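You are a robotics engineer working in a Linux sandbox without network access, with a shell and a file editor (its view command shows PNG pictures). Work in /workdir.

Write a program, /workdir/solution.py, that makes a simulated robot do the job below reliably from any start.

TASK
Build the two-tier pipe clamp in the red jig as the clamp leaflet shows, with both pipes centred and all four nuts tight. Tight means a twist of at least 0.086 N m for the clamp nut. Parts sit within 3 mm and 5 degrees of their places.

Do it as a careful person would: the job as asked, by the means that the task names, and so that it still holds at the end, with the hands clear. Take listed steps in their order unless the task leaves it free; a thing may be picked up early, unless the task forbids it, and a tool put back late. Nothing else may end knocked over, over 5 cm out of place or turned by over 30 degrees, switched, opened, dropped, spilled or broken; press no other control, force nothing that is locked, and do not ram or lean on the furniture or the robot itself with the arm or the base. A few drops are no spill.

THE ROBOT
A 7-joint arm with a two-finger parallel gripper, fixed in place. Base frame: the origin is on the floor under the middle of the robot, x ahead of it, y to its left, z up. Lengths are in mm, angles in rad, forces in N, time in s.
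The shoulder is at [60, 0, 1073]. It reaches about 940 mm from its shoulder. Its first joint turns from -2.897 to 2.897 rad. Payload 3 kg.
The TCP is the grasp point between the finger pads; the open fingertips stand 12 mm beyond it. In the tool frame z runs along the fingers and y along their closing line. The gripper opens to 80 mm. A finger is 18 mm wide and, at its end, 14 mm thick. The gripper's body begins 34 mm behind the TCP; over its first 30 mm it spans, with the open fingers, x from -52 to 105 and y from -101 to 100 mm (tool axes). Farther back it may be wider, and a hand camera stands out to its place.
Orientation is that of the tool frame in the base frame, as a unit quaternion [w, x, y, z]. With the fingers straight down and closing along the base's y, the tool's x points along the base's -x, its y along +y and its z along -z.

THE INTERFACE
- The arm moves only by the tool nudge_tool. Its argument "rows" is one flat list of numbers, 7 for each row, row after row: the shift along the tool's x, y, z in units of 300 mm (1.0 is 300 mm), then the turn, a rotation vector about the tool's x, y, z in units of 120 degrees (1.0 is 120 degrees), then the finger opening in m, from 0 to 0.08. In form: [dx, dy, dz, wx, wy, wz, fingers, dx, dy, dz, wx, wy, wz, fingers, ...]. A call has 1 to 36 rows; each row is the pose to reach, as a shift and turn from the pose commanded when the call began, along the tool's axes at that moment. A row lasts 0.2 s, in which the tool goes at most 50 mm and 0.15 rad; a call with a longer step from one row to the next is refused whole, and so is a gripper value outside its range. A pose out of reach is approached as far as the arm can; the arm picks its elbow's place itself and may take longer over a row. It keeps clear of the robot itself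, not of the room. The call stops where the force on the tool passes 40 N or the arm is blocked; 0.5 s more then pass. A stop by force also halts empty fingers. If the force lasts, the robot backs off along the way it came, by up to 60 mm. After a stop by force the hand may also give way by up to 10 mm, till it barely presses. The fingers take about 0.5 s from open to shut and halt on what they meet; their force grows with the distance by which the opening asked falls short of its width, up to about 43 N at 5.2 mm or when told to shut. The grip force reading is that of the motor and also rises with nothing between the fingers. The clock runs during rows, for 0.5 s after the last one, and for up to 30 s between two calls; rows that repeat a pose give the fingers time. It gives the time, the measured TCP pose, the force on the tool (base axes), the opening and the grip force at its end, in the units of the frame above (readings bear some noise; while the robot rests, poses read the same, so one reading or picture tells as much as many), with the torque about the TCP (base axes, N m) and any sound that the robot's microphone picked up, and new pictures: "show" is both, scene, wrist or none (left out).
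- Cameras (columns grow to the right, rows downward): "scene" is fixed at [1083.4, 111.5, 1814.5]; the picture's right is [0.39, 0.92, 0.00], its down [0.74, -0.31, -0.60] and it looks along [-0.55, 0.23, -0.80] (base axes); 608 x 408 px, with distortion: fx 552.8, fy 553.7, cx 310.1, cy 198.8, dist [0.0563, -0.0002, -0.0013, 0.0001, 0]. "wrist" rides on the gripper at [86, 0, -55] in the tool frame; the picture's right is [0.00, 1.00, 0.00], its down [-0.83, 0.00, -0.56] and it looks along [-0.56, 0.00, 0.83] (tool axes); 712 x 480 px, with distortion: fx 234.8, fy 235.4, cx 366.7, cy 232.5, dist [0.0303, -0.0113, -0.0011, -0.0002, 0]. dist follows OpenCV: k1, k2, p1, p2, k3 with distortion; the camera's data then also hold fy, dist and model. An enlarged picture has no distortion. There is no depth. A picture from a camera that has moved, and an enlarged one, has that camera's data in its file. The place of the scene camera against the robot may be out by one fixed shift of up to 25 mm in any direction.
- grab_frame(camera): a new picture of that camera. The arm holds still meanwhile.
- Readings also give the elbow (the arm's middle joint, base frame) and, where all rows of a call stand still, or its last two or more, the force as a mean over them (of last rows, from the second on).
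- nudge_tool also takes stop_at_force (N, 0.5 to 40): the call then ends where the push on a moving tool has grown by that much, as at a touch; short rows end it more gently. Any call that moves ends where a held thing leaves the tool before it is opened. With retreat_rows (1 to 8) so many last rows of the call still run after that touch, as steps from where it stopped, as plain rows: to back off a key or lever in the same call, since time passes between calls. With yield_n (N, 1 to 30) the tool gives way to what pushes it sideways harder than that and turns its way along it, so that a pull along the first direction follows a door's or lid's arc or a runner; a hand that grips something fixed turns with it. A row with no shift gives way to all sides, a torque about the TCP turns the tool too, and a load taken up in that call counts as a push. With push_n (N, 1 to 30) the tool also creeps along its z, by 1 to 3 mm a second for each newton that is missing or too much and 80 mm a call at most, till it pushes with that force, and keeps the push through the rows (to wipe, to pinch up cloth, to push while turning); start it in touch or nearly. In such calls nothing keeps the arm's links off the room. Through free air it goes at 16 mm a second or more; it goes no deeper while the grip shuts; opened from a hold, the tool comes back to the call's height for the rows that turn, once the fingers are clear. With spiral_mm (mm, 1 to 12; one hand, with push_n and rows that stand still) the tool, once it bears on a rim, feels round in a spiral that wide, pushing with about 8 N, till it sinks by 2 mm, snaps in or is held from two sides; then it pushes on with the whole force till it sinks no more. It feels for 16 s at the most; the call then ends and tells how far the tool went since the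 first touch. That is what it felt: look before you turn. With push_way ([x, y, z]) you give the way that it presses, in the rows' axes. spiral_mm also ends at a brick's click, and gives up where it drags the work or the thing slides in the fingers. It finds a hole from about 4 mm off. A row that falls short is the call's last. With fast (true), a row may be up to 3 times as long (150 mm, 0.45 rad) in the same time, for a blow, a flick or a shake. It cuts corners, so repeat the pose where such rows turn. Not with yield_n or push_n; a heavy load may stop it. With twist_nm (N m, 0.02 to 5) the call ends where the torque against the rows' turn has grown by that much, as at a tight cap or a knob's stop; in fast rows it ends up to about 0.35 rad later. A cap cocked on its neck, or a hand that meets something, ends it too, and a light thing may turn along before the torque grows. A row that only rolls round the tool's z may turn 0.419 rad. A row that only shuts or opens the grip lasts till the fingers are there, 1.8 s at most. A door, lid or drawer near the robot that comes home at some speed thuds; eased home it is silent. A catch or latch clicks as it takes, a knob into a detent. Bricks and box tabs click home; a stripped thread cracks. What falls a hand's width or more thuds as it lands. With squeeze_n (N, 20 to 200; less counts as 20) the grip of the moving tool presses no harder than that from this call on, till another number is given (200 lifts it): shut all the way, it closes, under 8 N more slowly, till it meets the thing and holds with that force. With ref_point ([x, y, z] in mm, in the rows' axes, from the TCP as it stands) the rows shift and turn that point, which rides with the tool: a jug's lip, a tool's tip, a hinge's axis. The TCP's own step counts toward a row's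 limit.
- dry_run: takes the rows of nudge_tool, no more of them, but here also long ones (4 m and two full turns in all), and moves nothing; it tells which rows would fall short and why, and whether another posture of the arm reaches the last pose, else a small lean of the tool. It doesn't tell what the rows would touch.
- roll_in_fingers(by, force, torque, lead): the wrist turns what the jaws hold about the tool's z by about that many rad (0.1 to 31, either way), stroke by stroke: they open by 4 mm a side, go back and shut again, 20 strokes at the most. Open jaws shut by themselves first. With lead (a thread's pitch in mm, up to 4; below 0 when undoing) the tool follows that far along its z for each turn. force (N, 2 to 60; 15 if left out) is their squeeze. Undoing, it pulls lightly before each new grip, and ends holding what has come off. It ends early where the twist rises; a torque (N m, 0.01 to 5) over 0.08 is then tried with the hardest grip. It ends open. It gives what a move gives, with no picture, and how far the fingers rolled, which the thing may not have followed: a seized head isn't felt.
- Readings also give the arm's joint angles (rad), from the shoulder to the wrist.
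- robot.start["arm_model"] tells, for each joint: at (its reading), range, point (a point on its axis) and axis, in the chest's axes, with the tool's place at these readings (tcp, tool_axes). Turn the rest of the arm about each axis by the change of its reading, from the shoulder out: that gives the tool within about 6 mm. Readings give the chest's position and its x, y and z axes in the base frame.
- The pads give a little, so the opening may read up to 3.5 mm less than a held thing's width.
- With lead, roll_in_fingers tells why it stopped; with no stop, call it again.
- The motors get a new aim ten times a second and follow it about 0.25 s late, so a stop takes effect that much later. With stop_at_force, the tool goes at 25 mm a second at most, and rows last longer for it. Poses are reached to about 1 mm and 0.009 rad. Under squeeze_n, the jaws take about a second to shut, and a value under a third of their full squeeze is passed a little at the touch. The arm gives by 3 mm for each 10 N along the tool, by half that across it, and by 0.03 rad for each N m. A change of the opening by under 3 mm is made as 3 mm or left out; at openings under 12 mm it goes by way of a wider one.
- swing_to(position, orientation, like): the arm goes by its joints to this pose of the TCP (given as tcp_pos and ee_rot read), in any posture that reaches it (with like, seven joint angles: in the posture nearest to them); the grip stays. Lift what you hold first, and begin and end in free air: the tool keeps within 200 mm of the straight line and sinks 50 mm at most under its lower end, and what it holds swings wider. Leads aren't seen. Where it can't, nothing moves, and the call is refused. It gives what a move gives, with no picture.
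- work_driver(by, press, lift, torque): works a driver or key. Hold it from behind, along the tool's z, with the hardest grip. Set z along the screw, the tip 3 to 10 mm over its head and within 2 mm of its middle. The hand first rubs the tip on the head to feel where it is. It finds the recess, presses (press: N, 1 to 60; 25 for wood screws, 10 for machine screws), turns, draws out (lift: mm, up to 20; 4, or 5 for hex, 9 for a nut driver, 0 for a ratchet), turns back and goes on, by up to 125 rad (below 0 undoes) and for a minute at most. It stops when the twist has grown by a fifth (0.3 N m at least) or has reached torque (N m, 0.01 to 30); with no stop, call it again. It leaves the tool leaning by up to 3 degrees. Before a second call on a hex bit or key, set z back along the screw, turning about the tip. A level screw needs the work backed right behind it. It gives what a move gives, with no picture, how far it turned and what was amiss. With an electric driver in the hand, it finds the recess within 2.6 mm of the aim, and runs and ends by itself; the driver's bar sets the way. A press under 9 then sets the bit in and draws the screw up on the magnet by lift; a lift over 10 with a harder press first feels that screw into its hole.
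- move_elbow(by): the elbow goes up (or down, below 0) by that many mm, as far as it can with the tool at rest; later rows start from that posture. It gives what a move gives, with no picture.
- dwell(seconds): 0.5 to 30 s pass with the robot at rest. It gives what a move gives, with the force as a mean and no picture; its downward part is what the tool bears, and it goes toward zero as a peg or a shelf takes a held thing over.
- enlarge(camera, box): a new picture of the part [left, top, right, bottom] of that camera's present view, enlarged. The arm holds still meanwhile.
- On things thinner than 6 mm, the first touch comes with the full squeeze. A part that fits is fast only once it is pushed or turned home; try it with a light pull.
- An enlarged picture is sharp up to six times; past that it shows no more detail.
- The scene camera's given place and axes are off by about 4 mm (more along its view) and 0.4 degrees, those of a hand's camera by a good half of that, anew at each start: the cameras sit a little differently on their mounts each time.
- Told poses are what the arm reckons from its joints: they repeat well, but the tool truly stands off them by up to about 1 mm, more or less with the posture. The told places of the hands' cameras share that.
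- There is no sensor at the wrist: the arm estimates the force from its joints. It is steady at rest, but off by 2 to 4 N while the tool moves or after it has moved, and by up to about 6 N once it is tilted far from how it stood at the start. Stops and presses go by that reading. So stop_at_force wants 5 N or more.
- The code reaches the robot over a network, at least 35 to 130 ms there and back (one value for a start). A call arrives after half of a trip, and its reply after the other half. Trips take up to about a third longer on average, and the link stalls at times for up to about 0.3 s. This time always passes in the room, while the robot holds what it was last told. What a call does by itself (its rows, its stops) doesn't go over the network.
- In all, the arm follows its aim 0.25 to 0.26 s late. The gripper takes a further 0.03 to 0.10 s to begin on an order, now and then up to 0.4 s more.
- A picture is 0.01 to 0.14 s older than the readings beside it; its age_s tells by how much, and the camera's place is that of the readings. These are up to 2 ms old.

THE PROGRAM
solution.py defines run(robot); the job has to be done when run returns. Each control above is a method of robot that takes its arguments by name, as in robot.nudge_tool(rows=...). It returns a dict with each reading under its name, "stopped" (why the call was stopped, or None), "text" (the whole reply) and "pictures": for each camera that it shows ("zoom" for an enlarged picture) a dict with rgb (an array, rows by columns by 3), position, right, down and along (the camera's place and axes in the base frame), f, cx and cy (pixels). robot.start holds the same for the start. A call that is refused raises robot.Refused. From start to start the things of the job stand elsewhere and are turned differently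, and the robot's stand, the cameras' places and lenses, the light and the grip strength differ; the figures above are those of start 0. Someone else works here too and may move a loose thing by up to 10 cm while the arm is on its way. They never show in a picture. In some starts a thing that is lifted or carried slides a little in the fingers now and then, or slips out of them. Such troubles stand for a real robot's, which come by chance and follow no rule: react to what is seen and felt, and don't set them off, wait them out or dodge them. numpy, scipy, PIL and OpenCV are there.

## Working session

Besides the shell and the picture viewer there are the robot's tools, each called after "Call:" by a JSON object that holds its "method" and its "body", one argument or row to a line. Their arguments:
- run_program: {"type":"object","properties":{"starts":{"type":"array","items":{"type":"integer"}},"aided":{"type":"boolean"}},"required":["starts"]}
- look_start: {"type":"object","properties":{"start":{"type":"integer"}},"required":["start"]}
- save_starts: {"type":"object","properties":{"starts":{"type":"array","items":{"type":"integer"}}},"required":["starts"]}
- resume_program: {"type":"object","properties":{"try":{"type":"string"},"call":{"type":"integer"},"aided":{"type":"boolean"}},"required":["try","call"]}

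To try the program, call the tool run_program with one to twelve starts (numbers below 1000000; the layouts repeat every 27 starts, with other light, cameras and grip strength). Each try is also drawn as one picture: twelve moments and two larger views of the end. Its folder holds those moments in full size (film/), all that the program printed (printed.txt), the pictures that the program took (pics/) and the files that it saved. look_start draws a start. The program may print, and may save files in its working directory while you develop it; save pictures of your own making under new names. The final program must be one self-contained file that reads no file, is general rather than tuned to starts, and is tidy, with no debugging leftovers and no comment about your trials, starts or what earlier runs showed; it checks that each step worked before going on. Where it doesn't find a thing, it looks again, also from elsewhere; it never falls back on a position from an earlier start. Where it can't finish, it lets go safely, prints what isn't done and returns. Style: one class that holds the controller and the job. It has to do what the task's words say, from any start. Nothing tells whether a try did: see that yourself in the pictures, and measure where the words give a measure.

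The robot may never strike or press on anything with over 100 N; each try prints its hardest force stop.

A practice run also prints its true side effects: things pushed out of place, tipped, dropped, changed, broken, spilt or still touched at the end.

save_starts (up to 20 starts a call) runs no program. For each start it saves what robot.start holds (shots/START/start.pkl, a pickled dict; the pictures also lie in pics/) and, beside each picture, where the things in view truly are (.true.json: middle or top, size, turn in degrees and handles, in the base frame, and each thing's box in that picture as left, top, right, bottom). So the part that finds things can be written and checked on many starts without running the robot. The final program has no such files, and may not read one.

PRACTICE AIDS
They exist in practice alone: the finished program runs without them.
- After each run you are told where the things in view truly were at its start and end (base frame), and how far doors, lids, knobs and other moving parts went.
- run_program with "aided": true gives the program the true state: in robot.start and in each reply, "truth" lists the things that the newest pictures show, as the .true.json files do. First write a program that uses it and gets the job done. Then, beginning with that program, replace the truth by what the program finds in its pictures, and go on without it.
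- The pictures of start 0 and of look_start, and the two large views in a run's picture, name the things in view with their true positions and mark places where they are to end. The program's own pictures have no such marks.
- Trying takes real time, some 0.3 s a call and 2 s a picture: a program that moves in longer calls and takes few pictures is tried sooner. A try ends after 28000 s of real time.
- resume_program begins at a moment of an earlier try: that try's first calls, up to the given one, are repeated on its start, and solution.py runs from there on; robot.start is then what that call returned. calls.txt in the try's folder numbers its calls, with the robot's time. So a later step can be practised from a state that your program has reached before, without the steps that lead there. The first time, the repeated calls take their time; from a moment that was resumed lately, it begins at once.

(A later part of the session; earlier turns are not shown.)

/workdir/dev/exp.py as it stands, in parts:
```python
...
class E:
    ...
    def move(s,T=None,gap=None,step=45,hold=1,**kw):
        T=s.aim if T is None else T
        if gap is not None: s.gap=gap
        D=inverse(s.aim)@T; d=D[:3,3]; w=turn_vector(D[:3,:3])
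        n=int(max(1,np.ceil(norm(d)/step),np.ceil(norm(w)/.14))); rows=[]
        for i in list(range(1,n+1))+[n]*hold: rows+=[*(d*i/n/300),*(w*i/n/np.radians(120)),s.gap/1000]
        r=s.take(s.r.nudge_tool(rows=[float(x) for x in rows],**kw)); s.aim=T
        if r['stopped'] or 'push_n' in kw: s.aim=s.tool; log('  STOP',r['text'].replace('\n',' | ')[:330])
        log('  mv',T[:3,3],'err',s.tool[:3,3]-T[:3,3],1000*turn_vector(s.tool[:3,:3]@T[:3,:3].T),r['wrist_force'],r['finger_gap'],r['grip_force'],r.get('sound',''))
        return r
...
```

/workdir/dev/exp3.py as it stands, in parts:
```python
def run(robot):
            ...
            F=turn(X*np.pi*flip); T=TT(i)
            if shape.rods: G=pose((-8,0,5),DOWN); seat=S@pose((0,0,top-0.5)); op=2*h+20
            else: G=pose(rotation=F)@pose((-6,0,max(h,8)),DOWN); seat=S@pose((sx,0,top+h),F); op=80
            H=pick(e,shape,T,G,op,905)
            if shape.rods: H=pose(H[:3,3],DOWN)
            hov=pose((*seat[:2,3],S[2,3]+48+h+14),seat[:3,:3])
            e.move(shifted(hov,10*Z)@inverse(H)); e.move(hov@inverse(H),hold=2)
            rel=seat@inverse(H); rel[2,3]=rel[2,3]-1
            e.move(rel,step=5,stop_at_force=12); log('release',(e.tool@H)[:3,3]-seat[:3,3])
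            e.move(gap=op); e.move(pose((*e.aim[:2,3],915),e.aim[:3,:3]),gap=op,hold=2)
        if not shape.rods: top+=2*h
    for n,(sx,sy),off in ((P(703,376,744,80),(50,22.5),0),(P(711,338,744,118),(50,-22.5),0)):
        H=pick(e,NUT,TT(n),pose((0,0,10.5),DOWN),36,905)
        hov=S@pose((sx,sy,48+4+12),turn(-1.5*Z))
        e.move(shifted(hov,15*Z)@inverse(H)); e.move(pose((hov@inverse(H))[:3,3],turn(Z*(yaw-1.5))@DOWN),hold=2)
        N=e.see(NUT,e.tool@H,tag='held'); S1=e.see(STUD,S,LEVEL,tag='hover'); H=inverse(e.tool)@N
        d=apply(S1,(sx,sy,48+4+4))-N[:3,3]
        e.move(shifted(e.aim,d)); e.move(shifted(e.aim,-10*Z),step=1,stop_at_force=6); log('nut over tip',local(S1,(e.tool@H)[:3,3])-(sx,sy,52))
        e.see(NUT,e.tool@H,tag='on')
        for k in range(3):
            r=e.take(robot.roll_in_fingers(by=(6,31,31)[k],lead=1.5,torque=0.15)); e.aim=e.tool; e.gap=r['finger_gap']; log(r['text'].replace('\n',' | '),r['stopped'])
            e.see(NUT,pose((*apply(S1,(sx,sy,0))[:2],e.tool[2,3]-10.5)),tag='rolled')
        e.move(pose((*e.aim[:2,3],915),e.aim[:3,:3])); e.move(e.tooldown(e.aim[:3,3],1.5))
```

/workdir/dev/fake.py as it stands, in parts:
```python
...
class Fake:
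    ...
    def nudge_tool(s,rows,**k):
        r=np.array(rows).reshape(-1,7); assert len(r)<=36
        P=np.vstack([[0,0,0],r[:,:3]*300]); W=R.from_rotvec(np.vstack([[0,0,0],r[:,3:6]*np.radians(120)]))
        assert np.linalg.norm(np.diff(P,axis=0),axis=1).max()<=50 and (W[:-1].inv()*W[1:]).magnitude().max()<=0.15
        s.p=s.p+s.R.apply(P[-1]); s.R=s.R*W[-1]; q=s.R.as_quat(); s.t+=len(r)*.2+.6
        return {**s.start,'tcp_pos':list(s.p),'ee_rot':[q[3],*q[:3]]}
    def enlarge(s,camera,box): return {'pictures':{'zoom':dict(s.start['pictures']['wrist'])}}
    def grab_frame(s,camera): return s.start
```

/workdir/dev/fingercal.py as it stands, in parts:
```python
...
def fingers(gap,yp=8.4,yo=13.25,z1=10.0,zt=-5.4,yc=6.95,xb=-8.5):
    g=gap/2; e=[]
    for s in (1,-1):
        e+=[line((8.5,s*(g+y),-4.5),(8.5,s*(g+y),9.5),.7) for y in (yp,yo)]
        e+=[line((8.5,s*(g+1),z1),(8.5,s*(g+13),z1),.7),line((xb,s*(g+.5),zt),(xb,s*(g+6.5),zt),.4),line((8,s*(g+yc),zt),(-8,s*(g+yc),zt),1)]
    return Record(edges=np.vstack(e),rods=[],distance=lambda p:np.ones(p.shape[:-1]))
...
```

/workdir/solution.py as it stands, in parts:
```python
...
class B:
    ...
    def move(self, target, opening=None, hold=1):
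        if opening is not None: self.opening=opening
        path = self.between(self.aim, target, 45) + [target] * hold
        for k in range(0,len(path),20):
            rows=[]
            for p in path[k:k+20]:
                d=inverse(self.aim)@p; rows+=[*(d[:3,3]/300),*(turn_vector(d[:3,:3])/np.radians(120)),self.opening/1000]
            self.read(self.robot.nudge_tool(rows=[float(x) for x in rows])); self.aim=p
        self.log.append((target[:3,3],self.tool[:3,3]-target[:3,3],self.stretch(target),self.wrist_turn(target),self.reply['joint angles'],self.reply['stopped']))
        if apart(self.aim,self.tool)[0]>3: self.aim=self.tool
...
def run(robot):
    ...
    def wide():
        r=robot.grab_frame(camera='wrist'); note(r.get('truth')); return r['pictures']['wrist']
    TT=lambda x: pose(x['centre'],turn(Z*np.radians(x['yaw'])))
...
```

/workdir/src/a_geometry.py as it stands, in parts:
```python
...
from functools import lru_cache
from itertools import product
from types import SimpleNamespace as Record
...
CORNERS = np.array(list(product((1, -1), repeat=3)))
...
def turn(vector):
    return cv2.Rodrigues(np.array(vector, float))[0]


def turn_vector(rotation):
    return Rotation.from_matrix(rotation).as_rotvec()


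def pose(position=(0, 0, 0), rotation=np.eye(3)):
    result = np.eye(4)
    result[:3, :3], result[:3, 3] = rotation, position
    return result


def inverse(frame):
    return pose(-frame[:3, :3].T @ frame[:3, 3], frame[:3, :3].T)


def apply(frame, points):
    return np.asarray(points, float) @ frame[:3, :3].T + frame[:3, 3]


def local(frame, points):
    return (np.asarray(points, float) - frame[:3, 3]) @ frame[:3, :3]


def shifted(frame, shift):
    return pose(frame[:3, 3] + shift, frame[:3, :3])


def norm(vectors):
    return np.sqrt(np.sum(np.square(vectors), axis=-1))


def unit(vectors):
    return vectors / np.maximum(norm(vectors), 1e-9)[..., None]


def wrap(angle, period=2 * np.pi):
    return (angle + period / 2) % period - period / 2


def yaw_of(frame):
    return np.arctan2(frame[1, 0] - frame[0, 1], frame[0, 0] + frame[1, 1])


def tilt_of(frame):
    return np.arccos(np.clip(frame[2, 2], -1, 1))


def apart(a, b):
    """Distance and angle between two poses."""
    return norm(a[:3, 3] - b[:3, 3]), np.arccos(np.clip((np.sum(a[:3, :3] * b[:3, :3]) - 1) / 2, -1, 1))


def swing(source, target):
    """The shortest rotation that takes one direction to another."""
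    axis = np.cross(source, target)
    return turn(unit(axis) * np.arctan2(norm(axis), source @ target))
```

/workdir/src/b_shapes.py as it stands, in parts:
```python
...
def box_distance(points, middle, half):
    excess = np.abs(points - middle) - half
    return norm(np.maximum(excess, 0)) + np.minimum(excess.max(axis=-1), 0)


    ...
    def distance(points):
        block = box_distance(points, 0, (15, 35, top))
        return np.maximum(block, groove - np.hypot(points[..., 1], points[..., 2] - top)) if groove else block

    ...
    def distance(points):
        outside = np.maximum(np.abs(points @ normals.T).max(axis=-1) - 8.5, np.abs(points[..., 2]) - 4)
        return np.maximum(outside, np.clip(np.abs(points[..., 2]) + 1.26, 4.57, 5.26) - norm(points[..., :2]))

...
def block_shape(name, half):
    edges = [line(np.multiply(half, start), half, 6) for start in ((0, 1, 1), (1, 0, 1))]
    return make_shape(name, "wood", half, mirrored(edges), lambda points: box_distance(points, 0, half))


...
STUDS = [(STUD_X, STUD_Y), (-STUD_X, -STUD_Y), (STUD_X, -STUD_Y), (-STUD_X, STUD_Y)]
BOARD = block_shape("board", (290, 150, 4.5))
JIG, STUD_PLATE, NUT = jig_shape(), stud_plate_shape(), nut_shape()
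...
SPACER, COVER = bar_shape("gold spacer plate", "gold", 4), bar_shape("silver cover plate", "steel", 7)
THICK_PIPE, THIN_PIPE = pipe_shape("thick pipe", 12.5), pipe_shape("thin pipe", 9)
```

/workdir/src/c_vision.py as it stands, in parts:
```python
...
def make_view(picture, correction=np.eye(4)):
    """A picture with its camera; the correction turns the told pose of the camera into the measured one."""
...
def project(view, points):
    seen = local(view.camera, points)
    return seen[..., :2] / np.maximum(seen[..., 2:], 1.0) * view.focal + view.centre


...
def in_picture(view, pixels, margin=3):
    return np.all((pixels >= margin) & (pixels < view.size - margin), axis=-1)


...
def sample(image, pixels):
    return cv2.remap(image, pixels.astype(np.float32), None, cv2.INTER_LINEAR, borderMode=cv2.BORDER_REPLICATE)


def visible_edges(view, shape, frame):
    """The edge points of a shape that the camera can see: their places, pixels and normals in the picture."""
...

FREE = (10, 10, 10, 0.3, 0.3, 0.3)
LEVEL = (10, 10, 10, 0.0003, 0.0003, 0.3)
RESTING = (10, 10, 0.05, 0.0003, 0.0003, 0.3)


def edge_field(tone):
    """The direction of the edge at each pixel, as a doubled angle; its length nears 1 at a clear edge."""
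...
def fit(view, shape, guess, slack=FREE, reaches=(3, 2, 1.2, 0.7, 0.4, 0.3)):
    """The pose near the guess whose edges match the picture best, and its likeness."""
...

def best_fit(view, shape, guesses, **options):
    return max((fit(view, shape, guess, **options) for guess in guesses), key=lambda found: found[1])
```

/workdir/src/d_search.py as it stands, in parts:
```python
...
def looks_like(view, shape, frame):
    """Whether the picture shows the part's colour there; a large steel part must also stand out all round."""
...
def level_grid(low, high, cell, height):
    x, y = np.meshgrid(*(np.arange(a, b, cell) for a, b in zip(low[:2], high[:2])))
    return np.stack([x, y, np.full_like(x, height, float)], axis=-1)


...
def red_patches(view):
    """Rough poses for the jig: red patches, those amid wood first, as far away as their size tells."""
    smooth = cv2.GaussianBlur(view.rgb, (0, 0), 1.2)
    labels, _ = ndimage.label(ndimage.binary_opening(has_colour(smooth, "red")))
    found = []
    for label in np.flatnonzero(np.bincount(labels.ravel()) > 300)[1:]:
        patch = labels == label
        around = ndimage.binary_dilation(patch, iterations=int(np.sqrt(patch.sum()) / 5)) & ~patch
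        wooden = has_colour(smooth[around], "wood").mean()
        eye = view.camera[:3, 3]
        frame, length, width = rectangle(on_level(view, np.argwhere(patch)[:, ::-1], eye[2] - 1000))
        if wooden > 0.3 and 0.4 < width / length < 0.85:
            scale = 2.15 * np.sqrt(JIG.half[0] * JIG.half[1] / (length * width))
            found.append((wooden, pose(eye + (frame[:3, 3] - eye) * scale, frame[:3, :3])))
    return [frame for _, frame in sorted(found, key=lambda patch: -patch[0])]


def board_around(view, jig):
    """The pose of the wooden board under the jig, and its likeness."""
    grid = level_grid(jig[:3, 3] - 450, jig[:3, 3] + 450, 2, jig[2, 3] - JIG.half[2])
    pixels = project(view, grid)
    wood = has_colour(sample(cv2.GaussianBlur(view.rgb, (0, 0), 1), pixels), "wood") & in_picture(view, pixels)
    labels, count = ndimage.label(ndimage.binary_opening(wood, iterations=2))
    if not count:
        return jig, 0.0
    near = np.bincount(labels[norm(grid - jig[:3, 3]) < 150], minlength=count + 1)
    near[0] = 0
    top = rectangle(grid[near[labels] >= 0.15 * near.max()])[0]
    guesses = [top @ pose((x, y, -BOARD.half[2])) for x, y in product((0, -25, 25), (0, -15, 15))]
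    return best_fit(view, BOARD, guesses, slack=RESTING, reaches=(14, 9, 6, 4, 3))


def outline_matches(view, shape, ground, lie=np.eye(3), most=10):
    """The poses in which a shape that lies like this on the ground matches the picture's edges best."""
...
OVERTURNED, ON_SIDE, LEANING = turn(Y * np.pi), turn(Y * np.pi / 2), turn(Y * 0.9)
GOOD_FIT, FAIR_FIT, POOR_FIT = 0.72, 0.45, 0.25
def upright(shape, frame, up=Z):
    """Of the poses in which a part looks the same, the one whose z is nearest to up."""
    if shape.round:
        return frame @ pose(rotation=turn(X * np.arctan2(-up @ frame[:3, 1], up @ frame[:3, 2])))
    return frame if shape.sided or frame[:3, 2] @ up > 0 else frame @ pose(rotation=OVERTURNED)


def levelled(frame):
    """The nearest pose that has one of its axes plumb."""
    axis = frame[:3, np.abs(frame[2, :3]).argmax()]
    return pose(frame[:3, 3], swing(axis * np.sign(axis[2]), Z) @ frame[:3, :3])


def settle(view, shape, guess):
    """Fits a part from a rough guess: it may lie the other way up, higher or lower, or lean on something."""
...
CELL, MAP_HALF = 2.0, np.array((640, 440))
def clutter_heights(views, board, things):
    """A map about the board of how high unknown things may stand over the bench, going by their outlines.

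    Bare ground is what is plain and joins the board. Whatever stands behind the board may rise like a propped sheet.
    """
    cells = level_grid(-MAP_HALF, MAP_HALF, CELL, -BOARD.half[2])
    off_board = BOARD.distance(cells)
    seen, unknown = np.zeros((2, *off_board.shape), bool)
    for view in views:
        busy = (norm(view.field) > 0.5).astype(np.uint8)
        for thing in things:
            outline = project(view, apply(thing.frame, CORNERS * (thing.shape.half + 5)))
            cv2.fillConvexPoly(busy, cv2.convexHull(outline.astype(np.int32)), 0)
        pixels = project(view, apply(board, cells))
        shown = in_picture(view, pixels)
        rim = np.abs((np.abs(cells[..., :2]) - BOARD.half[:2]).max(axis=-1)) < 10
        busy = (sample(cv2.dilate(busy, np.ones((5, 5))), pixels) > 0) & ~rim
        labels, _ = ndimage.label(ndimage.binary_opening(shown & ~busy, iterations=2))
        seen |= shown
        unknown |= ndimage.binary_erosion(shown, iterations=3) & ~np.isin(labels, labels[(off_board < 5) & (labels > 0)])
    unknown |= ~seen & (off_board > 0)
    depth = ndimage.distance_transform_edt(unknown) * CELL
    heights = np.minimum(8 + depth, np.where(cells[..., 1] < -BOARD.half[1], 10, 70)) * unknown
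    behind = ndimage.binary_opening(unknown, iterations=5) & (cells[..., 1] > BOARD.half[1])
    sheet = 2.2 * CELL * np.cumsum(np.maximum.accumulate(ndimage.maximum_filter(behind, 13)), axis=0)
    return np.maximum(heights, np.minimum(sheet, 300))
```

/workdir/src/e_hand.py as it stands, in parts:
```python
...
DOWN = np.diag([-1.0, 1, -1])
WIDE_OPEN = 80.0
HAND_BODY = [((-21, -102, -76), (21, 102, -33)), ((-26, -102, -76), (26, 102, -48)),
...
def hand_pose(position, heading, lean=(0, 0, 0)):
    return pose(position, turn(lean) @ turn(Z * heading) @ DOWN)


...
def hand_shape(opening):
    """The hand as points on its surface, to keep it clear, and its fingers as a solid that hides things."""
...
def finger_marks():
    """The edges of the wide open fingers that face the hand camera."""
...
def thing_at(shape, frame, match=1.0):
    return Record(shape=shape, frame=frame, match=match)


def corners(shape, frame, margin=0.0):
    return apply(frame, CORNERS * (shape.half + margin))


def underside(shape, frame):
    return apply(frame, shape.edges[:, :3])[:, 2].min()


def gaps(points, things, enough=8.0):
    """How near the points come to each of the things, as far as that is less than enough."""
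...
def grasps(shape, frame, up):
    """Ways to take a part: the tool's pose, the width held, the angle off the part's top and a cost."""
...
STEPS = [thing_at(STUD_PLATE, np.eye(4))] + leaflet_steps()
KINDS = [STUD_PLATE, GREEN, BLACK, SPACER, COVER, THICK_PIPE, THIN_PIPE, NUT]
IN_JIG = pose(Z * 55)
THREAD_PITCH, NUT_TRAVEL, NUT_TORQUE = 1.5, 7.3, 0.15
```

View /workdir/tmp/a.png

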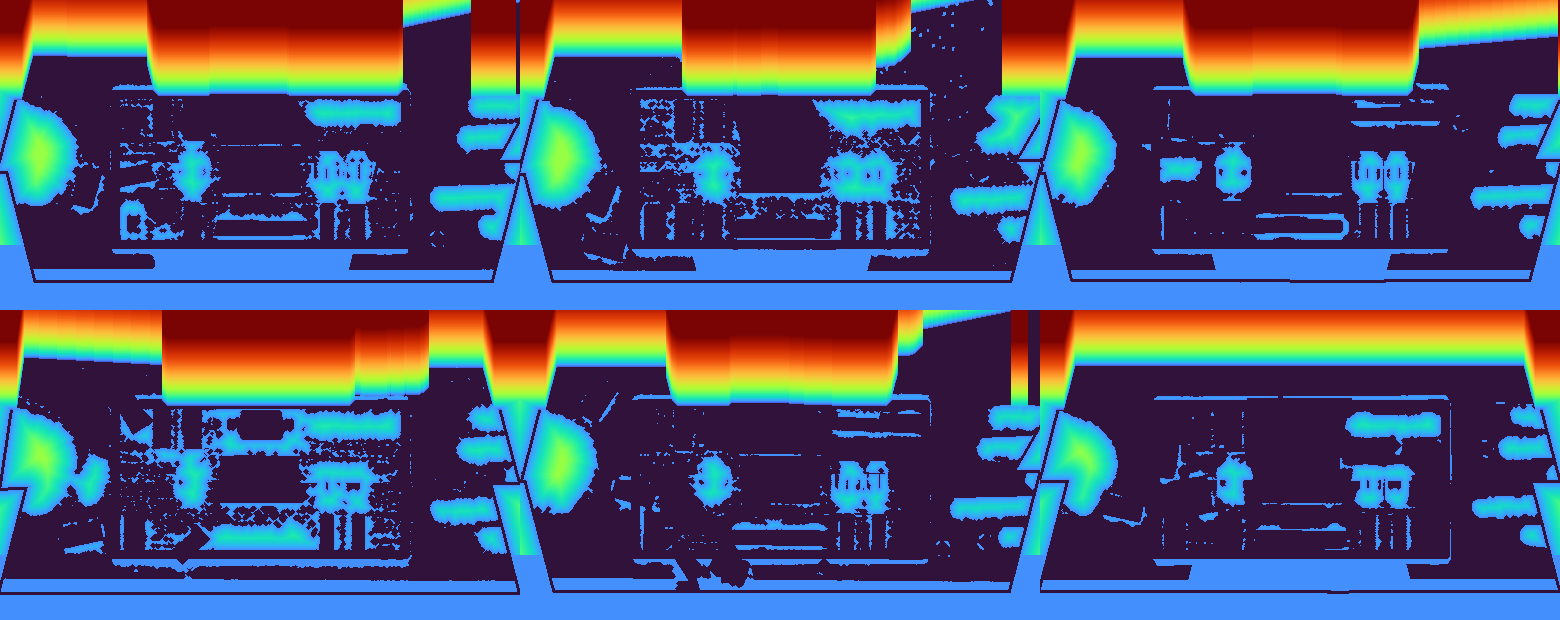

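```bash
cd /workdir && sed -i 's/(290, 150, 4.5)/(290, 160, 4.5)/' src/b_shapes.py && python3 - <<'E'
s=open('src/d_search.py').read()
s=s.replace("scale = 2.15","scale = 2.02")
old=s[s.index("    cells = level_grid(-MAP_HALF"):s.index("    depth = ndimage.distance")]
new='''    cells = level_grid(-MAP_HALF, MAP_HALF, CELL, -BOARD.half[2])
    outside = (np.abs(cells[..., :2]) - BOARD.half[:2]).max(axis=-1)
    seen, unknown = np.zeros((2, *outside.shape), bool)
    for view in views:
        busy = cv2.dilate((norm(cv2.GaussianBlur(view.field, (0, 0), 1.5)) > 0.45).astype(np.uint8), np.ones((5, 5)))
        for thing in things:
            outline = project(view, apply(thing.frame, CORNERS * (thing.shape.half + (8, 8, 0))))
            cv2.fillConvexPoly(busy, cv2.convexHull(outline.astype(np.int32)), 0)
        pixels = project(view, apply(board, cells))
        shown = in_picture(view, pixels)
        plain = shown & ((sample(busy, pixels) == 0) | (outside < 12))
        labels, _ = ndimage.label(ndimage.binary_opening(plain, iterations=2))
        seen |= shown
        unknown |= shown & ~np.isin(labels, labels[(outside < 0) & (labels > 0)])
    unknown = ndimage.binary_opening((unknown | ~seen) & (outside > 0), iterations=3)
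'''
s=s.replace(old,new).replace("np.minimum(sheet, 300)","np.minimum(sheet, 280)").replace("unknown, iterations=5","unknown, iterations=8")
open('src/d_search.py','w').write(s)
E
cat > src/f_job.py <<'E'
class ClampBuilder:
    """Drives the arm and does the job. A step that goes wrong raises RuntimeError and is tried anew."""

    def __init__(self, robot):
        self.robot = robot
        self.read(robot.start)
        self.aim, self.opening = self.tool, WIDE_OPEN
        self.shoulder = np.add(robot.start["chest position"], robot.start["arm_model"]["point"][0])
        self.wide = make_view(robot.start["pictures"]["wrist"])
        self.mount, self.correction = inverse(self.tool) @ self.wide.told, np.eye(4)
        self.jig = self.board = self.clamp = self.clutter = self.held = None
        self.loose, self.supports, self.built, self.spoilt_grasps = [], [], [], []

    # ------------------------------------------------------------ moving

    def read(self, reply):
        w, *xyz = reply["ee_rot"]
        self.reply, self.tool = reply, pose(reply["tcp_pos"], Rotation.from_quat([*xyz, w]).as_matrix())
        return reply["stopped"]

    def bearing(self, point):
        return np.arctan2(*(point - self.shoulder)[1::-1])

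    def wrist_turn(self, tool):
        """How far the last joint stands from its middle, roughly."""
        return wrap(yaw_of(tool[:3, :3] @ DOWN) - self.bearing(tool[:3, 3]) - np.pi / 4)

    def wrist_pose(self, position, wrist_turn, lean=(0, 0, 0)):
        return hand_pose(position, wrist_turn + self.bearing(position) + np.pi / 4, lean)

    def strain(self, tool):
        """A cost that grows toward the limits of the arm, and is infinite past them."""
        x, y, z = local(tool, self.shoulder)
        stretch, turned = np.hypot(z + 207, np.hypot(x, y) - 88), abs(self.wrist_turn(tool))
        wrist_out = norm((apply(tool, -207 * Z) - self.shoulder)[:2])
        if stretch > 714 or turned > 2.65 or wrist_out < 240:
            return np.inf
        return max(stretch - 690, 0) / 10 + 5 * max(turned - 2.3, 0) + max(290 - wrist_out, 0) / 20

    def effort(self, tool):
        return self.strain(tool) + 0.3 * abs(self.wrist_turn(tool) - self.wrist_turn(self.aim))

    def between(self, a, b, step=45.0):
        """Poses along the straight way from a to b, with the wrist turning the way its range allows."""
        ends = [(tool[:3, 3], self.wrist_turn(tool), turn_vector(swing(Z, -tool[:3, 2]))) for tool in (a, b)]
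        for rows in count(int(apart(a, b)[0] / step) + 1):
            path = [self.wrist_pose(*(p + (q - p) * row / rows for p, q in zip(*ends))) for row in range(rows + 1)]
            if all(apart(*pair)[1] < 0.147 for pair in zip(path, path[1:])):
                return path[1:]

    def send(self, path, **options):
        """Runs along the poses; tells why it stopped early, if it did."""
        for first in range(0, len(path), 20):
            stretch = path[first:first + 20]
            steps = [inverse(self.aim) @ tool for tool in stretch]
            rows = [np.r_[step[:3, 3] / 300, turn_vector(step[:3, :3]) / np.radians(120), self.opening / 1000]
                    for step in steps]
            stopped = self.read(self.robot.nudge_tool(rows=np.ravel(rows).tolist(), **options))
            if stopped or "push_n" in options or np.any(apart(self.tool, stretch[-1]) > np.array((5, 0.05))):
                self.aim = self.tool
                return stopped or "the arm fell short"
            self.aim = stretch[-1]
        return None

    def move(self, *targets, step=45.0):
        path = [tool for a, b in zip((self.aim, *targets), targets) for tool in self.between(a, b, step)]
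        stopped = self.send(path)
        if stopped:
            raise RuntimeError(stopped)

    def move_exactly(self, target):
        self.move(target)
        for _ in range(3):
            if np.all(apart(self.tool, target) < np.array((0.4, 0.006))):
                break
            self.move(target @ inverse(self.tool) @ self.aim)

    def feel_way(self, target, force=8.0):
        """Moves gently till the target or a touch; tells by how much the hand stayed short."""
        self.send(self.between(self.aim, target, 5.0), stop_at_force=force)
        return max(local(self.tool, target[:3, 3])[2], 0.0)

    def set_fingers(self, opening, **options):
        self.opening = opening
        self.send([self.aim], **options)

    def outline(self, tool):
        """Points on the hand and on what it holds."""
        if self.held is None:
            return apply(tool, hand_shape(round(self.opening)).points)
        load = apply(self.held.frame, self.held.shape.edges[:, :3])
        return apply(tool, np.vstack([hand_shape(self.held.width).points, load]))

    def raised(self, tool):
        """The pose, lifted till the hand and its load pass over everything on the board, and kept within reach."""
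        top = max(corners(thing.shape, thing.frame)[:, 2].max() for thing in self.things())
        tool = shifted(tool, Z * max(top + 18 - self.outline(tool)[:, 2].min(), 0))
        inward = turn(Z * self.bearing(tool[:3, 3])) @ -X
        return min((shifted(tool, inward * back) for back in range(0, 60, 5)), key=lambda at: self.strain(at) == np.inf)

    def travel(self, target):
        """Goes up, across and down; the hand turns where it has the most room."""
        if self.board is None:
            return self.move(target)
        up, over = self.raised(self.aim), self.raised(target)
        middle = np.r_[self.board.frame[:2, 3], max(up[2, 3], over[2, 3])]
        routes = [[up, over]] + [[up, *(self.raised(self.carried(end, place)) for end in (up, over)), over]
                                 for place in (up[:3, 3], over[:3, 3], middle)]

        def risk(route):
            path = [tool for pair in zip(route, route[1:]) for tool in self.between(*pair)[::2]]
            return max(self.intrusion(self.outline(tool)) + 1000 * (self.strain(tool) == np.inf) for tool in path) // 5

        stops = [self.aim, *(routes[0] if risk(routes[0]) == 0 else min(routes, key=risk)), target]
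        return self.move(*[a for a, b in zip(stops[1:], stops[2:]) if not np.allclose(a, b)], target)

    def carried(self, tool, position):
        """The same pose of the wrist at another place."""
        return pose(position, turn(Z * (self.bearing(position) - self.bearing(tool[:3, 3]))) @ tool[:3, :3])

    # ------------------------------------------------------------ keeping clear

    def assembly(self):
        return [self.jig] + [thing_at(step.shape, self.clamp @ step.frame) for step in self.built]

    def things(self):
        return [self.board] + self.assembly() + self.loose + self.supports

    def ground(self, point):
        """The height of the board or the bench under a point."""
        on_board = np.all(np.abs(local(self.board.frame, point)[:2]) < BOARD.half[:2])
        return self.board.frame[2, 3] + BOARD.half[2] * (1 if on_board else -1)

    def intrusion(self, points):
        """How deep the points reach into the space that unknown things may fill."""
        if self.clutter is None:
            return 0.0
        within = local(self.board.frame, points)
        cells = np.clip((within[:, :2] + MAP_HALF) / CELL, 0, np.array(self.clutter.shape[::-1]) - 1).astype(int)
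        heights = self.clutter[cells[:, 1], cells[:, 0]]
        return np.max((heights + 5 - within[:, 2] - BOARD.half[2]) * (heights > 0), initial=0.0)

    def crowding(self, points, things):
        """A cost that grows as the points near things, and is infinite where they are well inside one."""
        near = np.append(gaps(points, things), min(points[:, 2].min() - self.board.frame[2, 3] + BOARD.half[2], 8))
        if near.min() < -2:
            return np.inf
        return np.sum(3 / np.maximum(near, 0.5) - 3 / 8 + 10 * np.maximum(0.5 - near, 0)) + 0.3 * self.intrusion(points)

    # ------------------------------------------------------------ looking

    def look(self, points, screens=()):
        """An enlarged picture of the hand camera that takes in the points."""
        self.wide.camera, size = self.tool @ self.mount @ self.correction, self.wide.size
        pixels = np.clip(project(self.wide, points), 0, size)
        low, high = pixels.min(axis=0), pixels.max(axis=0)
        span = size * np.clip(max((high - low) / size), 1 / 6, 1)
        corner = np.clip((low + high - span) / 2, 0, size - span)
        reply = self.robot.enlarge(camera="wrist", box=np.r_[corner, corner + span].astype(int).tolist())
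        view = make_view(reply["pictures"]["zoom"], self.correction)
        view.screens = [thing_at(hand_shape(round(self.reply["finger_gap"])), self.tool), *screens]
        return view

    def look_at(self, shape, frame, margin=8.0, screens=()):
        return self.look(corners(shape, frame, margin), screens)

    def view_from_above(self, point, distance=300.0, headings=np.arange(12) * np.pi / 6):
        """Brings the camera as squarely over a point as the arm and the surroundings allow."""
        outward, options = turn(Z * self.bearing(point)) @ X, []
        for heading, lean, slant in product(headings, np.arange(-1, 5) * 0.2, (0, 0.15, 0.3, -0.15, -0.3)):
            rotation = hand_pose(point, heading, np.cross(outward, Z) * lean)[:3, :3]
            sight, rotation = unit(rotation[:, 2] + slant * outward), rotation @ turn(Y * 0.22)
            tool = pose(point - distance * sight - rotation @ self.mount[:3, 3], rotation)
            if -0.32 < sight @ rotation[:, 0] < -0.12 and self.strain(tool) < np.inf:
                cost = 10 * np.arccos(-sight[2]) + self.effort(tool) + 0.1 * self.intrusion(self.outline(tool))
                options.append((cost, tool))
        if not options:
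            raise RuntimeError("no view of that place is within reach")
        self.travel(min(options, key=lambda option: option[0])[1])

    def calibrate_camera(self):
        """Learns how the camera sits on the hand from where it sees the fingers."""
        self.set_fingers(WIDE_OPEN)
        for _ in range(4):
            view = self.look(apply(self.tool, CORNERS * (14, 62, 16)))
            view.screens = []
            guesses = [self.tool @ pose(shift) for shift in product((0, -4, 4), (0, -3, 3), (0, -4, 4, -8, 8))]
            seen, match = best_fit(view, finger_marks(), guesses, slack=(5, 5, 5, 0.002, 0.002, 0.002))
            if match > 0.6:
                self.correction = inverse(view.told) @ self.tool @ inverse(seen) @ view.camera
                return
            self.move(self.wrist_pose(self.aim[:3, 3] + 10 * Z, wrap(self.wrist_turn(self.aim) + 0.8, 4.0)))
        raise RuntimeError("the hand camera does not show the fingers")

    def find_jig(self):
        """Follows up red patches in both cameras, from one place of the hand after another."""
        home = self.aim
        for swung in (0, 0.6, -0.6, 1.2, -1.2):
            self.move(self.carried(home, self.shoulder + turn(Z * swung) @ (home[:3, 3] - self.shoulder)))
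            for camera, correction in (("scene", np.eye(4)), ("wrist", self.correction)):
                view = make_view(self.robot.grab_frame(camera=camera)["pictures"][camera], correction)
                for patch in red_patches(view)[:2]:
                    if norm((patch[:3, 3] - self.shoulder)[:2]) < 850 and self.confirm_jig(patch, home[2, 3]):
                        return
        raise RuntimeError("the red jig is not to be seen")

    def confirm_jig(self, patch, least_height):
        across = yaw_of(patch) + np.array((1, -1)) * np.pi / 2
        self.view_from_above(patch[:3, 3], max(least_height + 90 - patch[2, 3], 380), across)
        whole = make_view(self.robot.grab_frame(camera="wrist")["pictures"]["wrist"], self.correction)
        for rough in red_patches(whole)[:2]:
            view = self.look_at(JIG, rough, 25)
            guesses = [shifted(rough, (rough[:3, 3] - view.camera[:3, 3]) * share) for share in np.arange(-3, 4) * 0.04]
            frame, match = best_fit(view, JIG, guesses, slack=LEVEL, reaches=(6, 4, 3, 2, 1.2, 0.7, 0.5))
            board, board_match = board_around(whole, frame)
            if match > FAIR_FIT and board_match > 0.35:
                self.jig, self.board = thing_at(JIG, frame), thing_at(BOARD, board)
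                if local(board, self.shoulder)[1] > 0:
                    self.board.frame = board @ pose(rotation=turn(Z * np.pi))
                return True
        return False

    def missing(self, shape):
        needed = sum(step.shape is shape for step in STEPS[len(self.built):])
        return needed - sum(thing.shape is shape for thing in self.loose)

    def explained(self, shape, frame):
        """Whether a known thing takes up the room that a part in this pose would need."""
        core = apply(frame, shape.edges[:, :3] * (0.8, 0.8, 0.5) if shape is not STUD_PLATE else shape.edges[:, :3])
        return any(np.mean(box_distance(local(thing.frame, core), 0, thing.shape.half) < 0) > 0.25
                   for thing in self.loose + self.assembly()[2:] if thing.shape is not STUD_PLATE or shape is STUD_PLATE)

    def discover(self, view, shape, lie=np.eye(3), rise=0.0):
        """Adds the parts of one kind that a picture shows, each confirmed in a closer picture."""
        bench = self.board.frame[2, 3] - BOARD.half[2]
        for guess in outline_matches(view, shape, bench + 7 + rise, lie):
            if self.explained(shape, guess) or not looks_like(view, shape, guess):
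                continue
            frame, match = settle(view, shape, guess)
            if match < 0.33 or self.explained(shape, frame):
                continue
            close = self.look_at(shape, frame, 14, self.assembly())
            frame, match = settle(close, shape, frame)
            whole = in_picture(close, project(close, apply(frame, shape.edges[:, :3]))).mean() > 0.9
            if (match > FAIR_FIT and whole and -12 < underside(shape, frame) - bench < 45 + rise
                    and looks_like(close, shape, frame) and not self.explained(shape, frame)):
                self.loose.append(thing_at(shape, frame, match))

    def picture_of_area(self, point):
        along = yaw_of(self.board.frame) + np.array((1, -1)) * np.pi / 2
        self.view_from_above(point, headings=along)
        return self.look(point + CORNERS * (165, 122, 0) @ self.board.frame[:3, :3].T, self.assembly())

    def areas(self, columns=(-290, 0, 290), rows=(115, -105)):
        return [apply(self.board.frame, (x, y, 0)) for turn_back, y in enumerate(rows)
                for x in columns[::-1 if turn_back % 2 else 1]]

    def survey(self):
        """Finds the parts, what they rest on, and what else stands around the board."""
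        views = []
        for point in self.areas():
            views.append(self.picture_of_area(point))
            for shape in KINDS:
                if self.missing(shape) > 0 or shape is NUT:
                    self.discover(views[-1], shape)
        self.clutter = clutter_heights(views, self.board.frame, self.loose)
        for thing in self.loose:
            base = pose((*thing.frame[:2, 3], self.ground(thing.frame[:3, 3])), turn(Z * yaw_of(thing.frame)))
            self.supports += [thing_at(block_shape("support", half), base @ pose(X * x))
                              for x, half in SUPPORTS.get(thing.shape.name, ())]

    def search(self, shape, near):
        """Looks for a missing part: first round a place, then everywhere, and however it may have come to lie."""
        if self.opening < WIDE_OPEN:
            self.move(self.raised(self.aim))
            self.set_fingers(WIDE_OPEN)
        lies = [np.eye(3)] + [ON_SIDE] * (shape.half.max() < 40) + [LEANING] * (shape is NUT)
        near, known = np.r_[near[:2], self.board.frame[2, 3]], len(self.loose)
        places = [near] + sorted(self.areas(), key=lambda point: norm(point - near))
        for point in places + [self.jig.frame[:3, 3]] + self.areas((-400, -140, 140, 400), (-150, 0, 170)):
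            try:
                view = self.picture_of_area(point)
            except RuntimeError:
                continue
            on_clamp = self.built and norm((point - self.jig.frame[:3, 3])[:2]) < 100
            for rise, lie in product((0, 30, 60, 85, 110) if on_clamp else (0,), lies):
                self.discover(view, shape, lie, rise)
                if len(self.loose) > known:
                    return
        raise RuntimeError(f"a {shape.name} is not to be found")

    def measure_clamp(self):
        """Measures the jig anew, or the stud plate once it is in; tells whether it is still where it was."""
        load = [] if self.held is None else [thing_at(self.held.shape, self.tool @ self.held.frame)]
        shape, frame = (STUD_PLATE, self.clamp) if self.built else (JIG, self.jig.frame)
        screens = load + self.assembly()[2:] + [self.jig] * bool(self.built)
        top = apply(frame, CORNERS * (60, 32, 14) + Z * 38) if self.built else corners(JIG, frame, 4)
        view = self.look(top, screens)
        found, match = fit(view, shape, frame, STANDING)
        if match < GOOD_FIT:
            guesses = [found] + [shifted(frame, (x, y, 0)) for x, y in product((-4, 0, 4), repeat=2)]
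            found, match = best_fit(view, shape, guesses, slack=STANDING)
        if match > 0.4:
            self.place_clamp(found if self.built else found @ IN_JIG)
        return match > 0.4

    def place_clamp(self, frame):
        self.clamp = levelled(frame)
        self.jig.frame = self.clamp @ inverse(IN_JIG)

    def find_clamp(self):
        """Finds the jig again, with what is built in it, after it has been moved."""
        view = self.picture_of_area(self.jig.frame[:3, 3])
        view.screens, before = view.screens[:1], self.clamp
        guesses = [guess @ IN_JIG for guess in outline_matches(view, JIG, underside(JIG, self.jig.frame), most=3)]
        if self.built:
            tips = Record(**{**vars(STUD_PLATE), "face": STUD_PLATE.half[2], "half": np.array((24, 24, 48))})
            guesses += outline_matches(view, tips, underside(STUD_PLATE, before), most=3)
        for guess in [before] + guesses:
            self.place_clamp(pose(guess[:3, 3], turn(Z * wrap(yaw_of(guess) - yaw_of(before), np.pi)) @ before[:3, :3]))
            if self.measure_clamp():
                return
        self.place_clamp(before)
        raise RuntimeError("the jig is not to be seen where it stood")

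    def measure_load(self):
        """Measures how the held part sits in the fingers."""
        held = self.held
        if abs(self.reply["finger_gap"] - held.width + 1) > 3.5:
            raise RuntimeError(f"the {held.shape.name} has left the fingers")
        view = self.look_at(held.shape, self.tool @ held.frame, 10)
        view.camera, view.screens[0].frame = inverse(self.tool) @ view.camera, np.eye(4)
        options = dict(slack=GRIPPED, reaches=np.array((3, 2, 1.2, 0.7, 0.4)) * (0.6 if held.shape is NUT else 1))
        frame, match = fit(view, held.shape, held.frame, **options)
        if match < GOOD_FIT:
            step = 2 if held.shape is NUT else 4
            slips = product((0, -step, step, -2 * step, 2 * step), (0, step, 2 * step), (0, -0.2, 0.2))
            guesses = [frame] + [pose((x, 0, z), turn(Y * pitch)) @ held.frame for x, z, pitch in slips]
            frame, match = best_fit(view, held.shape, guesses, **options)
        if match > 0.35:
            held.frame = upright(held.shape, frame, -Z)
        return match > 0.35

    # ------------------------------------------------------------ planning

    def plan_fitting(self, step, grip, width):
        """The best way to put a part that is held like this in its place: its pose there, how far above that it
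        is let go, and a cost. None if there is no way."""
        shape, seat, options = step.shape, self.clamp @ step.frame, []
        grip = upright(shape, grip, -Z)
        if shape is NUT and (abs(grip[0, 3]) > 1.5 or -grip[2, 2] < np.cos(0.08) or grip[2, 3] < 8.5):
            return None
        free_fall = 0 if shape.round or shape is NUT or shape is STUD_PLATE else 38 - step.frame[2, 3] + shape.half[2]
        for yaw in np.arange(0, 6.28, shape.period):
            place = step.frame @ pose(rotation=turn(Z * yaw))
            tool = self.clamp @ place @ inverse(grip)
            if self.strain(tool) == np.inf or tool[2, 2] > -0.85:
                continue
            if shape is NUT:
                options.append(Record(place=place, fall=0, cost=abs(self.wrist_turn(tool) - 1.7)))
                continue
            hand = apply(tool, np.vstack([hand_shape(width + spare).points for spare in (0, RELEASE)]))
            things, fall = [self.board] + self.assembly(), None
            for lift in np.arange(0, min(free_fall, 60) + 1, 3)[::-1]:
                if gaps(hand + Z * lift, things, 3).min() < 1:
                    break
                fall = lift
            if fall is not None:
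                faces_out = tool[:3, 0] @ (seat[:3, 3] - self.clamp[:3, 3]) > 25
                options.append(Record(place=place, fall=fall, cost=fall / 15 + self.effort(tool) + 0.5 * faces_out))
        return min(options, key=lambda option: option.cost, default=None)

    def plan_grasp(self, part, step):
        """The best grasp; one that lets the part go straight to its place is much preferred."""
        up = step.frame[2, :3] if part.shape.sided else Z
        options = list(grasps(part.shape, part.frame, up))
        for grasp in options:
            grasp.cost += self.effort(grasp.tool) + 0.5 * (apart(grasp.tool, self.aim)[1] > 0.15)
            grasp.cost += 8 * sum(np.all(apart(grasp.tool, spoilt) < np.array((8, 0.15))) for spoilt in self.spoilt_grasps)
        best, things, fittings = Record(cost=np.inf), self.things(), {}
        for grasp in sorted(options, key=lambda option: option.cost)[:300]:
            if grasp.cost >= best.cost:
                break
            grasp.opening = min(grasp.width + 14, WIDE_OPEN)
            hand = apply(grasp.tool, hand_shape(grasp.opening).points)
            way = [hand, hand - 12 * grasp.tool[:3, 2], hand - STAND_OFF * grasp.tool[:3, 2], hand + 30 * Z]
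            grasp.cost += self.crowding(np.vstack(way), things)
            if grasp.cost < best.cost:
                grip = inverse(grasp.tool) @ part.frame
                key = grasp.width, *np.round(grip[:3, 2:], 2).ravel()
                if key not in fittings:
                    fittings[key] = self.plan_fitting(step, grip, grasp.width)
                grasp.cost += 8 if fittings[key] is None else 0
                best = min(best, grasp, key=lambda option: option.cost)
        if best.cost == np.inf:
            raise RuntimeError(f"the hand cannot get at the {part.shape.name}")
        return best

    def plan_setting_down(self, step):
        """The pose of the hand that lays the held part on a free spot, as nearly the right way up as it can."""
        shape, grip, things = self.held.shape, self.held.frame, self.things()
        spots = apply(self.board.frame, level_grid((-370, -125), (380, 130), 18, 0).reshape(-1, 3))
        spots[:, 2] = [self.ground(spot) for spot in spots]
        room = np.min([thing.shape.distance(local(thing.frame, spots + 4 * Z)) for thing in things[1:]], axis=0)
        costs = (0.2 * np.maximum(shape.half.max() + 25 - room, 0) + norm(spots - self.aim[:3, 3]) / 300
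                 + 0.1 * np.maximum(190 - norm(spots - self.jig.frame[:3, 3]), 0)
                 + 0.05 * np.maximum(np.abs(norm((spots - self.shoulder)[:, :2]) - 550) - 170, 0))
        best = Record(cost=np.inf)
        for spot, spot_cost in sorted(zip(spots, costs), key=lambda option: option[1])[:120]:
            for yaw, share in product(np.arange(12) * np.pi / 6 + yaw_of(self.board.frame), np.linspace(0, 0.9, 7)):
                flat = turn(Z * yaw) @ step.frame[:3, :3] @ grip[:3, :3].T
                eased = turn_vector(swing(flat[:, 2], -Z)) * share
                lie = pose(spot, turn(eased) @ turn(Z * yaw) @ step.frame[:3, :3])
                lie = shifted(lie, Z * (spot[2] + 1 - underside(shape, lie)))
                tool = lie @ inverse(grip)
                cost = spot_cost + 12 * norm(eased) + self.effort(tool)
                if cost < best.cost and tool[2, 2] < -0.6:
                    border = corners(shape, lie, 6)
                    if all(self.ground(corner) == spot[2] for corner in border) and not self.intrusion(border):
                        cost += self.crowding(apply(tool, hand_shape(self.held.width + RELEASE).points), things)
                        cost += self.crowding(apply(lie, shape.edges[:, :3] * (1.4, 1.4, 1)) + 8 * Z, things[1:])
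                        best = min(best, Record(cost=cost, tool=tool), key=lambda option: option.cost)
            if best.cost < spot_cost + 5:
                break
        if best.cost == np.inf:
            raise RuntimeError(f"there is no room to lay the {shape.name} down")
        return best.tool

    # ------------------------------------------------------------ handling

    def choose(self, step):
        """The known part that suits the step best; a missing one is searched for unless one lies the right way up."""
        def cost(part):
            wrong_way = part.shape.sided and part.frame[2, 2] * step.frame[2, 2] < 0.5
            return 10 * wrong_way + 5 * (part.match < 0.55) + norm(part.frame[:3, 3] - self.clamp[:3, 3]) / 300

        def parts():
            return [part for part in self.loose if part.shape is step.shape]

        while self.missing(step.shape) > 0 and min(map(cost, parts()), default=np.inf) > 10:
            self.search(step.shape, self.aim[:3, 3])
        return min(parts(), key=cost)

    def forget(self, part):
        self.loose = [thing for thing in self.loose if thing is not part]

    def take(self, part, step):
        """Looks at a part from close by till the hand is ready over it, and grips it."""
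        grasp = self.plan_grasp(part, step)
        for _ in range(4):
            self.spoilt_grasps.append(grasp.tool)
            self.move(self.raised(self.aim))
            self.opening = grasp.opening
            self.travel(grasp.tool @ pose(Z * -STAND_OFF))
            self.spoilt_grasps.pop()
            self.forget(part)
            view = self.look_at(part.shape, part.frame, 16, self.assembly() + self.loose)
            frame, match = settle(view, part.shape, part.frame)
            if match < FAIR_FIT:
                if self.missing(part.shape) > 0:
                    self.search(part.shape, part.frame[:3, 3])
                raise RuntimeError(f"the {part.shape.name} was no longer where it had been seen")
            part.frame, part.match = frame, match
            self.loose.append(part)
            grasp = self.plan_grasp(part, step)
            if np.all(apart(self.aim, grasp.tool @ pose(Z * -STAND_OFF)) < np.array((16, 0.25))):
                break
        else:
            self.travel(grasp.tool @ pose(Z * -STAND_OFF))
        self.spoilt_grasps.append(grasp.tool)
        self.move_exactly(grasp.tool @ pose(Z * -min(part.shape.half[2] + 10, 22)))
        if self.feel_way(grasp.tool @ inverse(self.tool) @ self.aim) > 2.5:
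            self.move(grasp.tool @ pose(Z * -STAND_OFF))
            raise RuntimeError(f"the hand met something on its way to the {part.shape.name}")
        self.set_fingers(0.0)
        if abs(self.reply["finger_gap"] - grasp.width + 1) > 3:
            self.set_fingers(grasp.opening)
            raise RuntimeError(f"the fingers missed the {part.shape.name}")
        self.spoilt_grasps.pop()
        self.forget(part)
        grip = inverse(self.tool) @ part.frame
        self.held = Record(shape=part.shape, frame=shifted(grip, -Y * grip[1, 3]), width=grasp.width)
        self.move(shifted(self.aim, 12 * Z), self.raised(shifted(self.aim, 12 * Z)))

    def let_go(self):
        """Opens the fingers just clear of the held part; tells where it was."""
        frame = self.tool @ self.held.frame
        self.set_fingers(min(self.held.width + RELEASE, WIDE_OPEN))
        self.held = None
        return frame

    def set_down(self, step):
        """Lays the held part on a free spot, from where it can be taken in a better way."""
        target = self.plan_setting_down(step)
        self.travel(shifted(target, 12 * Z))
        self.feel_way(target, 6.0)
        frame = levelled(upright(step.shape, self.let_go()))
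        drop = underside(step.shape, frame) - self.ground(frame[:3, 3])
        self.loose.append(thing_at(step.shape, shifted(frame, -drop * Z)))

    def hover(self, step):
        """Holds the part right over its place, measuring both; gives the plan, or None if the grip will not do."""
        plan = self.plan_fitting(step, self.held.frame, self.held.width)
        for first in (True, False, False, False):
            if plan is None:
                return None
            top = STUD_PLATE.half[2] if self.built else JIG.half[2] - IN_JIG[2, 3]
            lift = Z * (top + 20 - underside(step.shape, step.frame))
            target = shifted(self.clamp @ plan.place @ inverse(self.held.frame), lift)
            if not first and np.all(apart(self.tool, target) < np.array((5, 0.06))):
                return plan
            self.travel(target)
            if not self.measure_load():
                return None
            if not self.measure_clamp():
                self.set_down(step)
                self.find_clamp()
                raise RuntimeError("the jig was no longer where it had been seen")
            plan = self.plan_fitting(step, self.held.frame, self.held.width)
        return None

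    def lower(self, step, plan):
        """Lowers the held part to where it is let go, feeling for the way in if it lands on a rim."""
        seated = self.clamp @ plan.place @ inverse(self.held.frame)
        on_studs = step.shape is not STUD_PLATE and not step.shape.round
        entry = STUD_PLATE.half[2] - underside(step.shape, step.frame) if on_studs else 12
        self.move_exactly(shifted(seated, Z * (entry + 4)))
        target = shifted(seated, Z * (entry - 3 if step.shape is NUT else plan.fall))
        short = self.feel_way(target @ inverse(self.tool) @ self.aim, 6.0 if step.shape is NUT else 8.0)
        if short > (3.5 if step.shape is NUT else 2.0) and not step.shape.round:
            if self.tool[2, 3] - seated[2, 3] > entry - 3 or not on_studs:
                self.send([self.aim] * 2, push_n=8, spiral_mm=3, push_way=(-self.aim[2, :3]).tolist())
            if on_studs and step.shape is not NUT:
                self.feel_way(shifted(self.aim, Z * min(target[2, 3] - self.tool[2, 3], 0)), 12.0)
        height = self.tool[2, 3] - seated[2, 3]
        if height > (entry + 0.7 if step.shape is NUT else max(entry - 8, plan.fall + 1) if on_studs else 8):
            raise RuntimeError(f"the {step.shape.name} did not go in")

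    def is_seated(self, step):
        """Looks whether the part sits in its place; if it is seen close to it, it counts as a loose part again."""
        self.move(self.raised(shifted(self.aim, 30 * Z)))
        for again in (False, True):
            if again:
                self.view_from_above(self.clamp[:3, 3], 200, yaw_of(self.aim[:3, :3] @ DOWN) + np.arange(1.5, 5, 0.5))
            if not self.measure_clamp():
                continue
            seat = self.clamp @ step.frame
            view = self.look_at(step.shape, seat, 12, self.assembly())
            frame, match = fit(view, step.shape, seat, LEVEL if step.shape.round else FREE)
            if match < FAIR_FIT:
                guesses = [shifted(seat, Z * rise) for rise in range(5, 30, 5)]
                frame, match = best_fit(view, step.shape, guesses + [seat @ pose(X * x) for x in (-10, -5, 5, 10)])
            frame = upright(step.shape, frame)
            askew = tilt_of(frame) if step.shape is NUT else apart(frame, seat)[1]
            if match > 0.35 and apart(frame, seat)[0] < 2.0 and askew < (0.15 if step.shape is NUT else 0.05):
                return True
            if again and match > FAIR_FIT and not self.explained(step.shape, frame):
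                self.loose.append(thing_at(step.shape, frame))
        return False

    def roll(self, angle, advance, **options):
        """Turns the hand about its own axis while it goes along it."""
        shares = np.linspace(0, 1, int(abs(angle) / 0.419) + 2)[1:]
        rows = [(0, 0, advance * share / 300, 0, 0, angle * share / np.radians(120), self.opening / 1000)
                for share in shares]
        stopped = self.read(self.robot.nudge_tool(rows=np.ravel(rows).tolist(), **options))
        self.aim = self.tool if stopped else self.aim @ pose(Z * advance, turn(Z * angle))
        return stopped

    def screw_down(self):
        """Runs the held nut most of the way down in long strokes, and then draws it tight."""
        stroke = 4 * np.pi / 3
        advance = THREAD_PITCH * stroke / (2 * np.pi)
        self.held = None
        for _ in range(int((NUT_TRAVEL - 1) / advance)):
            if self.opening:
                self.set_fingers(0.0)
            stopped = self.roll(stroke, advance, twist_nm=NUT_TORQUE)
            self.set_fingers(27.0)
            if stopped:
                break
            self.roll(-stroke, 0.0)
        for _ in range(4):
            stopped = self.read(self.robot.roll_in_fingers(by=12, lead=THREAD_PITCH, torque=NUT_TORQUE))
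            self.aim, self.opening = self.tool, self.reply["finger_gap"]
            if stopped and "torque" in stopped:
                return
        raise RuntimeError("the nut did not draw tight")

    # ------------------------------------------------------------ the job

    def try_step(self, step):
        if self.held is None:
            self.take(self.choose(step), step)
        plan = self.hover(step) if self.measure_load() else None
        if plan is None:
            self.set_down(step)
            raise RuntimeError(f"the {step.shape.name} could not be fitted as it was held")
        self.lower(step, plan)
        if step.shape is NUT:
            self.screw_down()
        else:
            self.let_go()
        if not self.is_seated(step):
            raise RuntimeError(f"the {step.shape.name} does not sit in its place")

    def recover(self, step):
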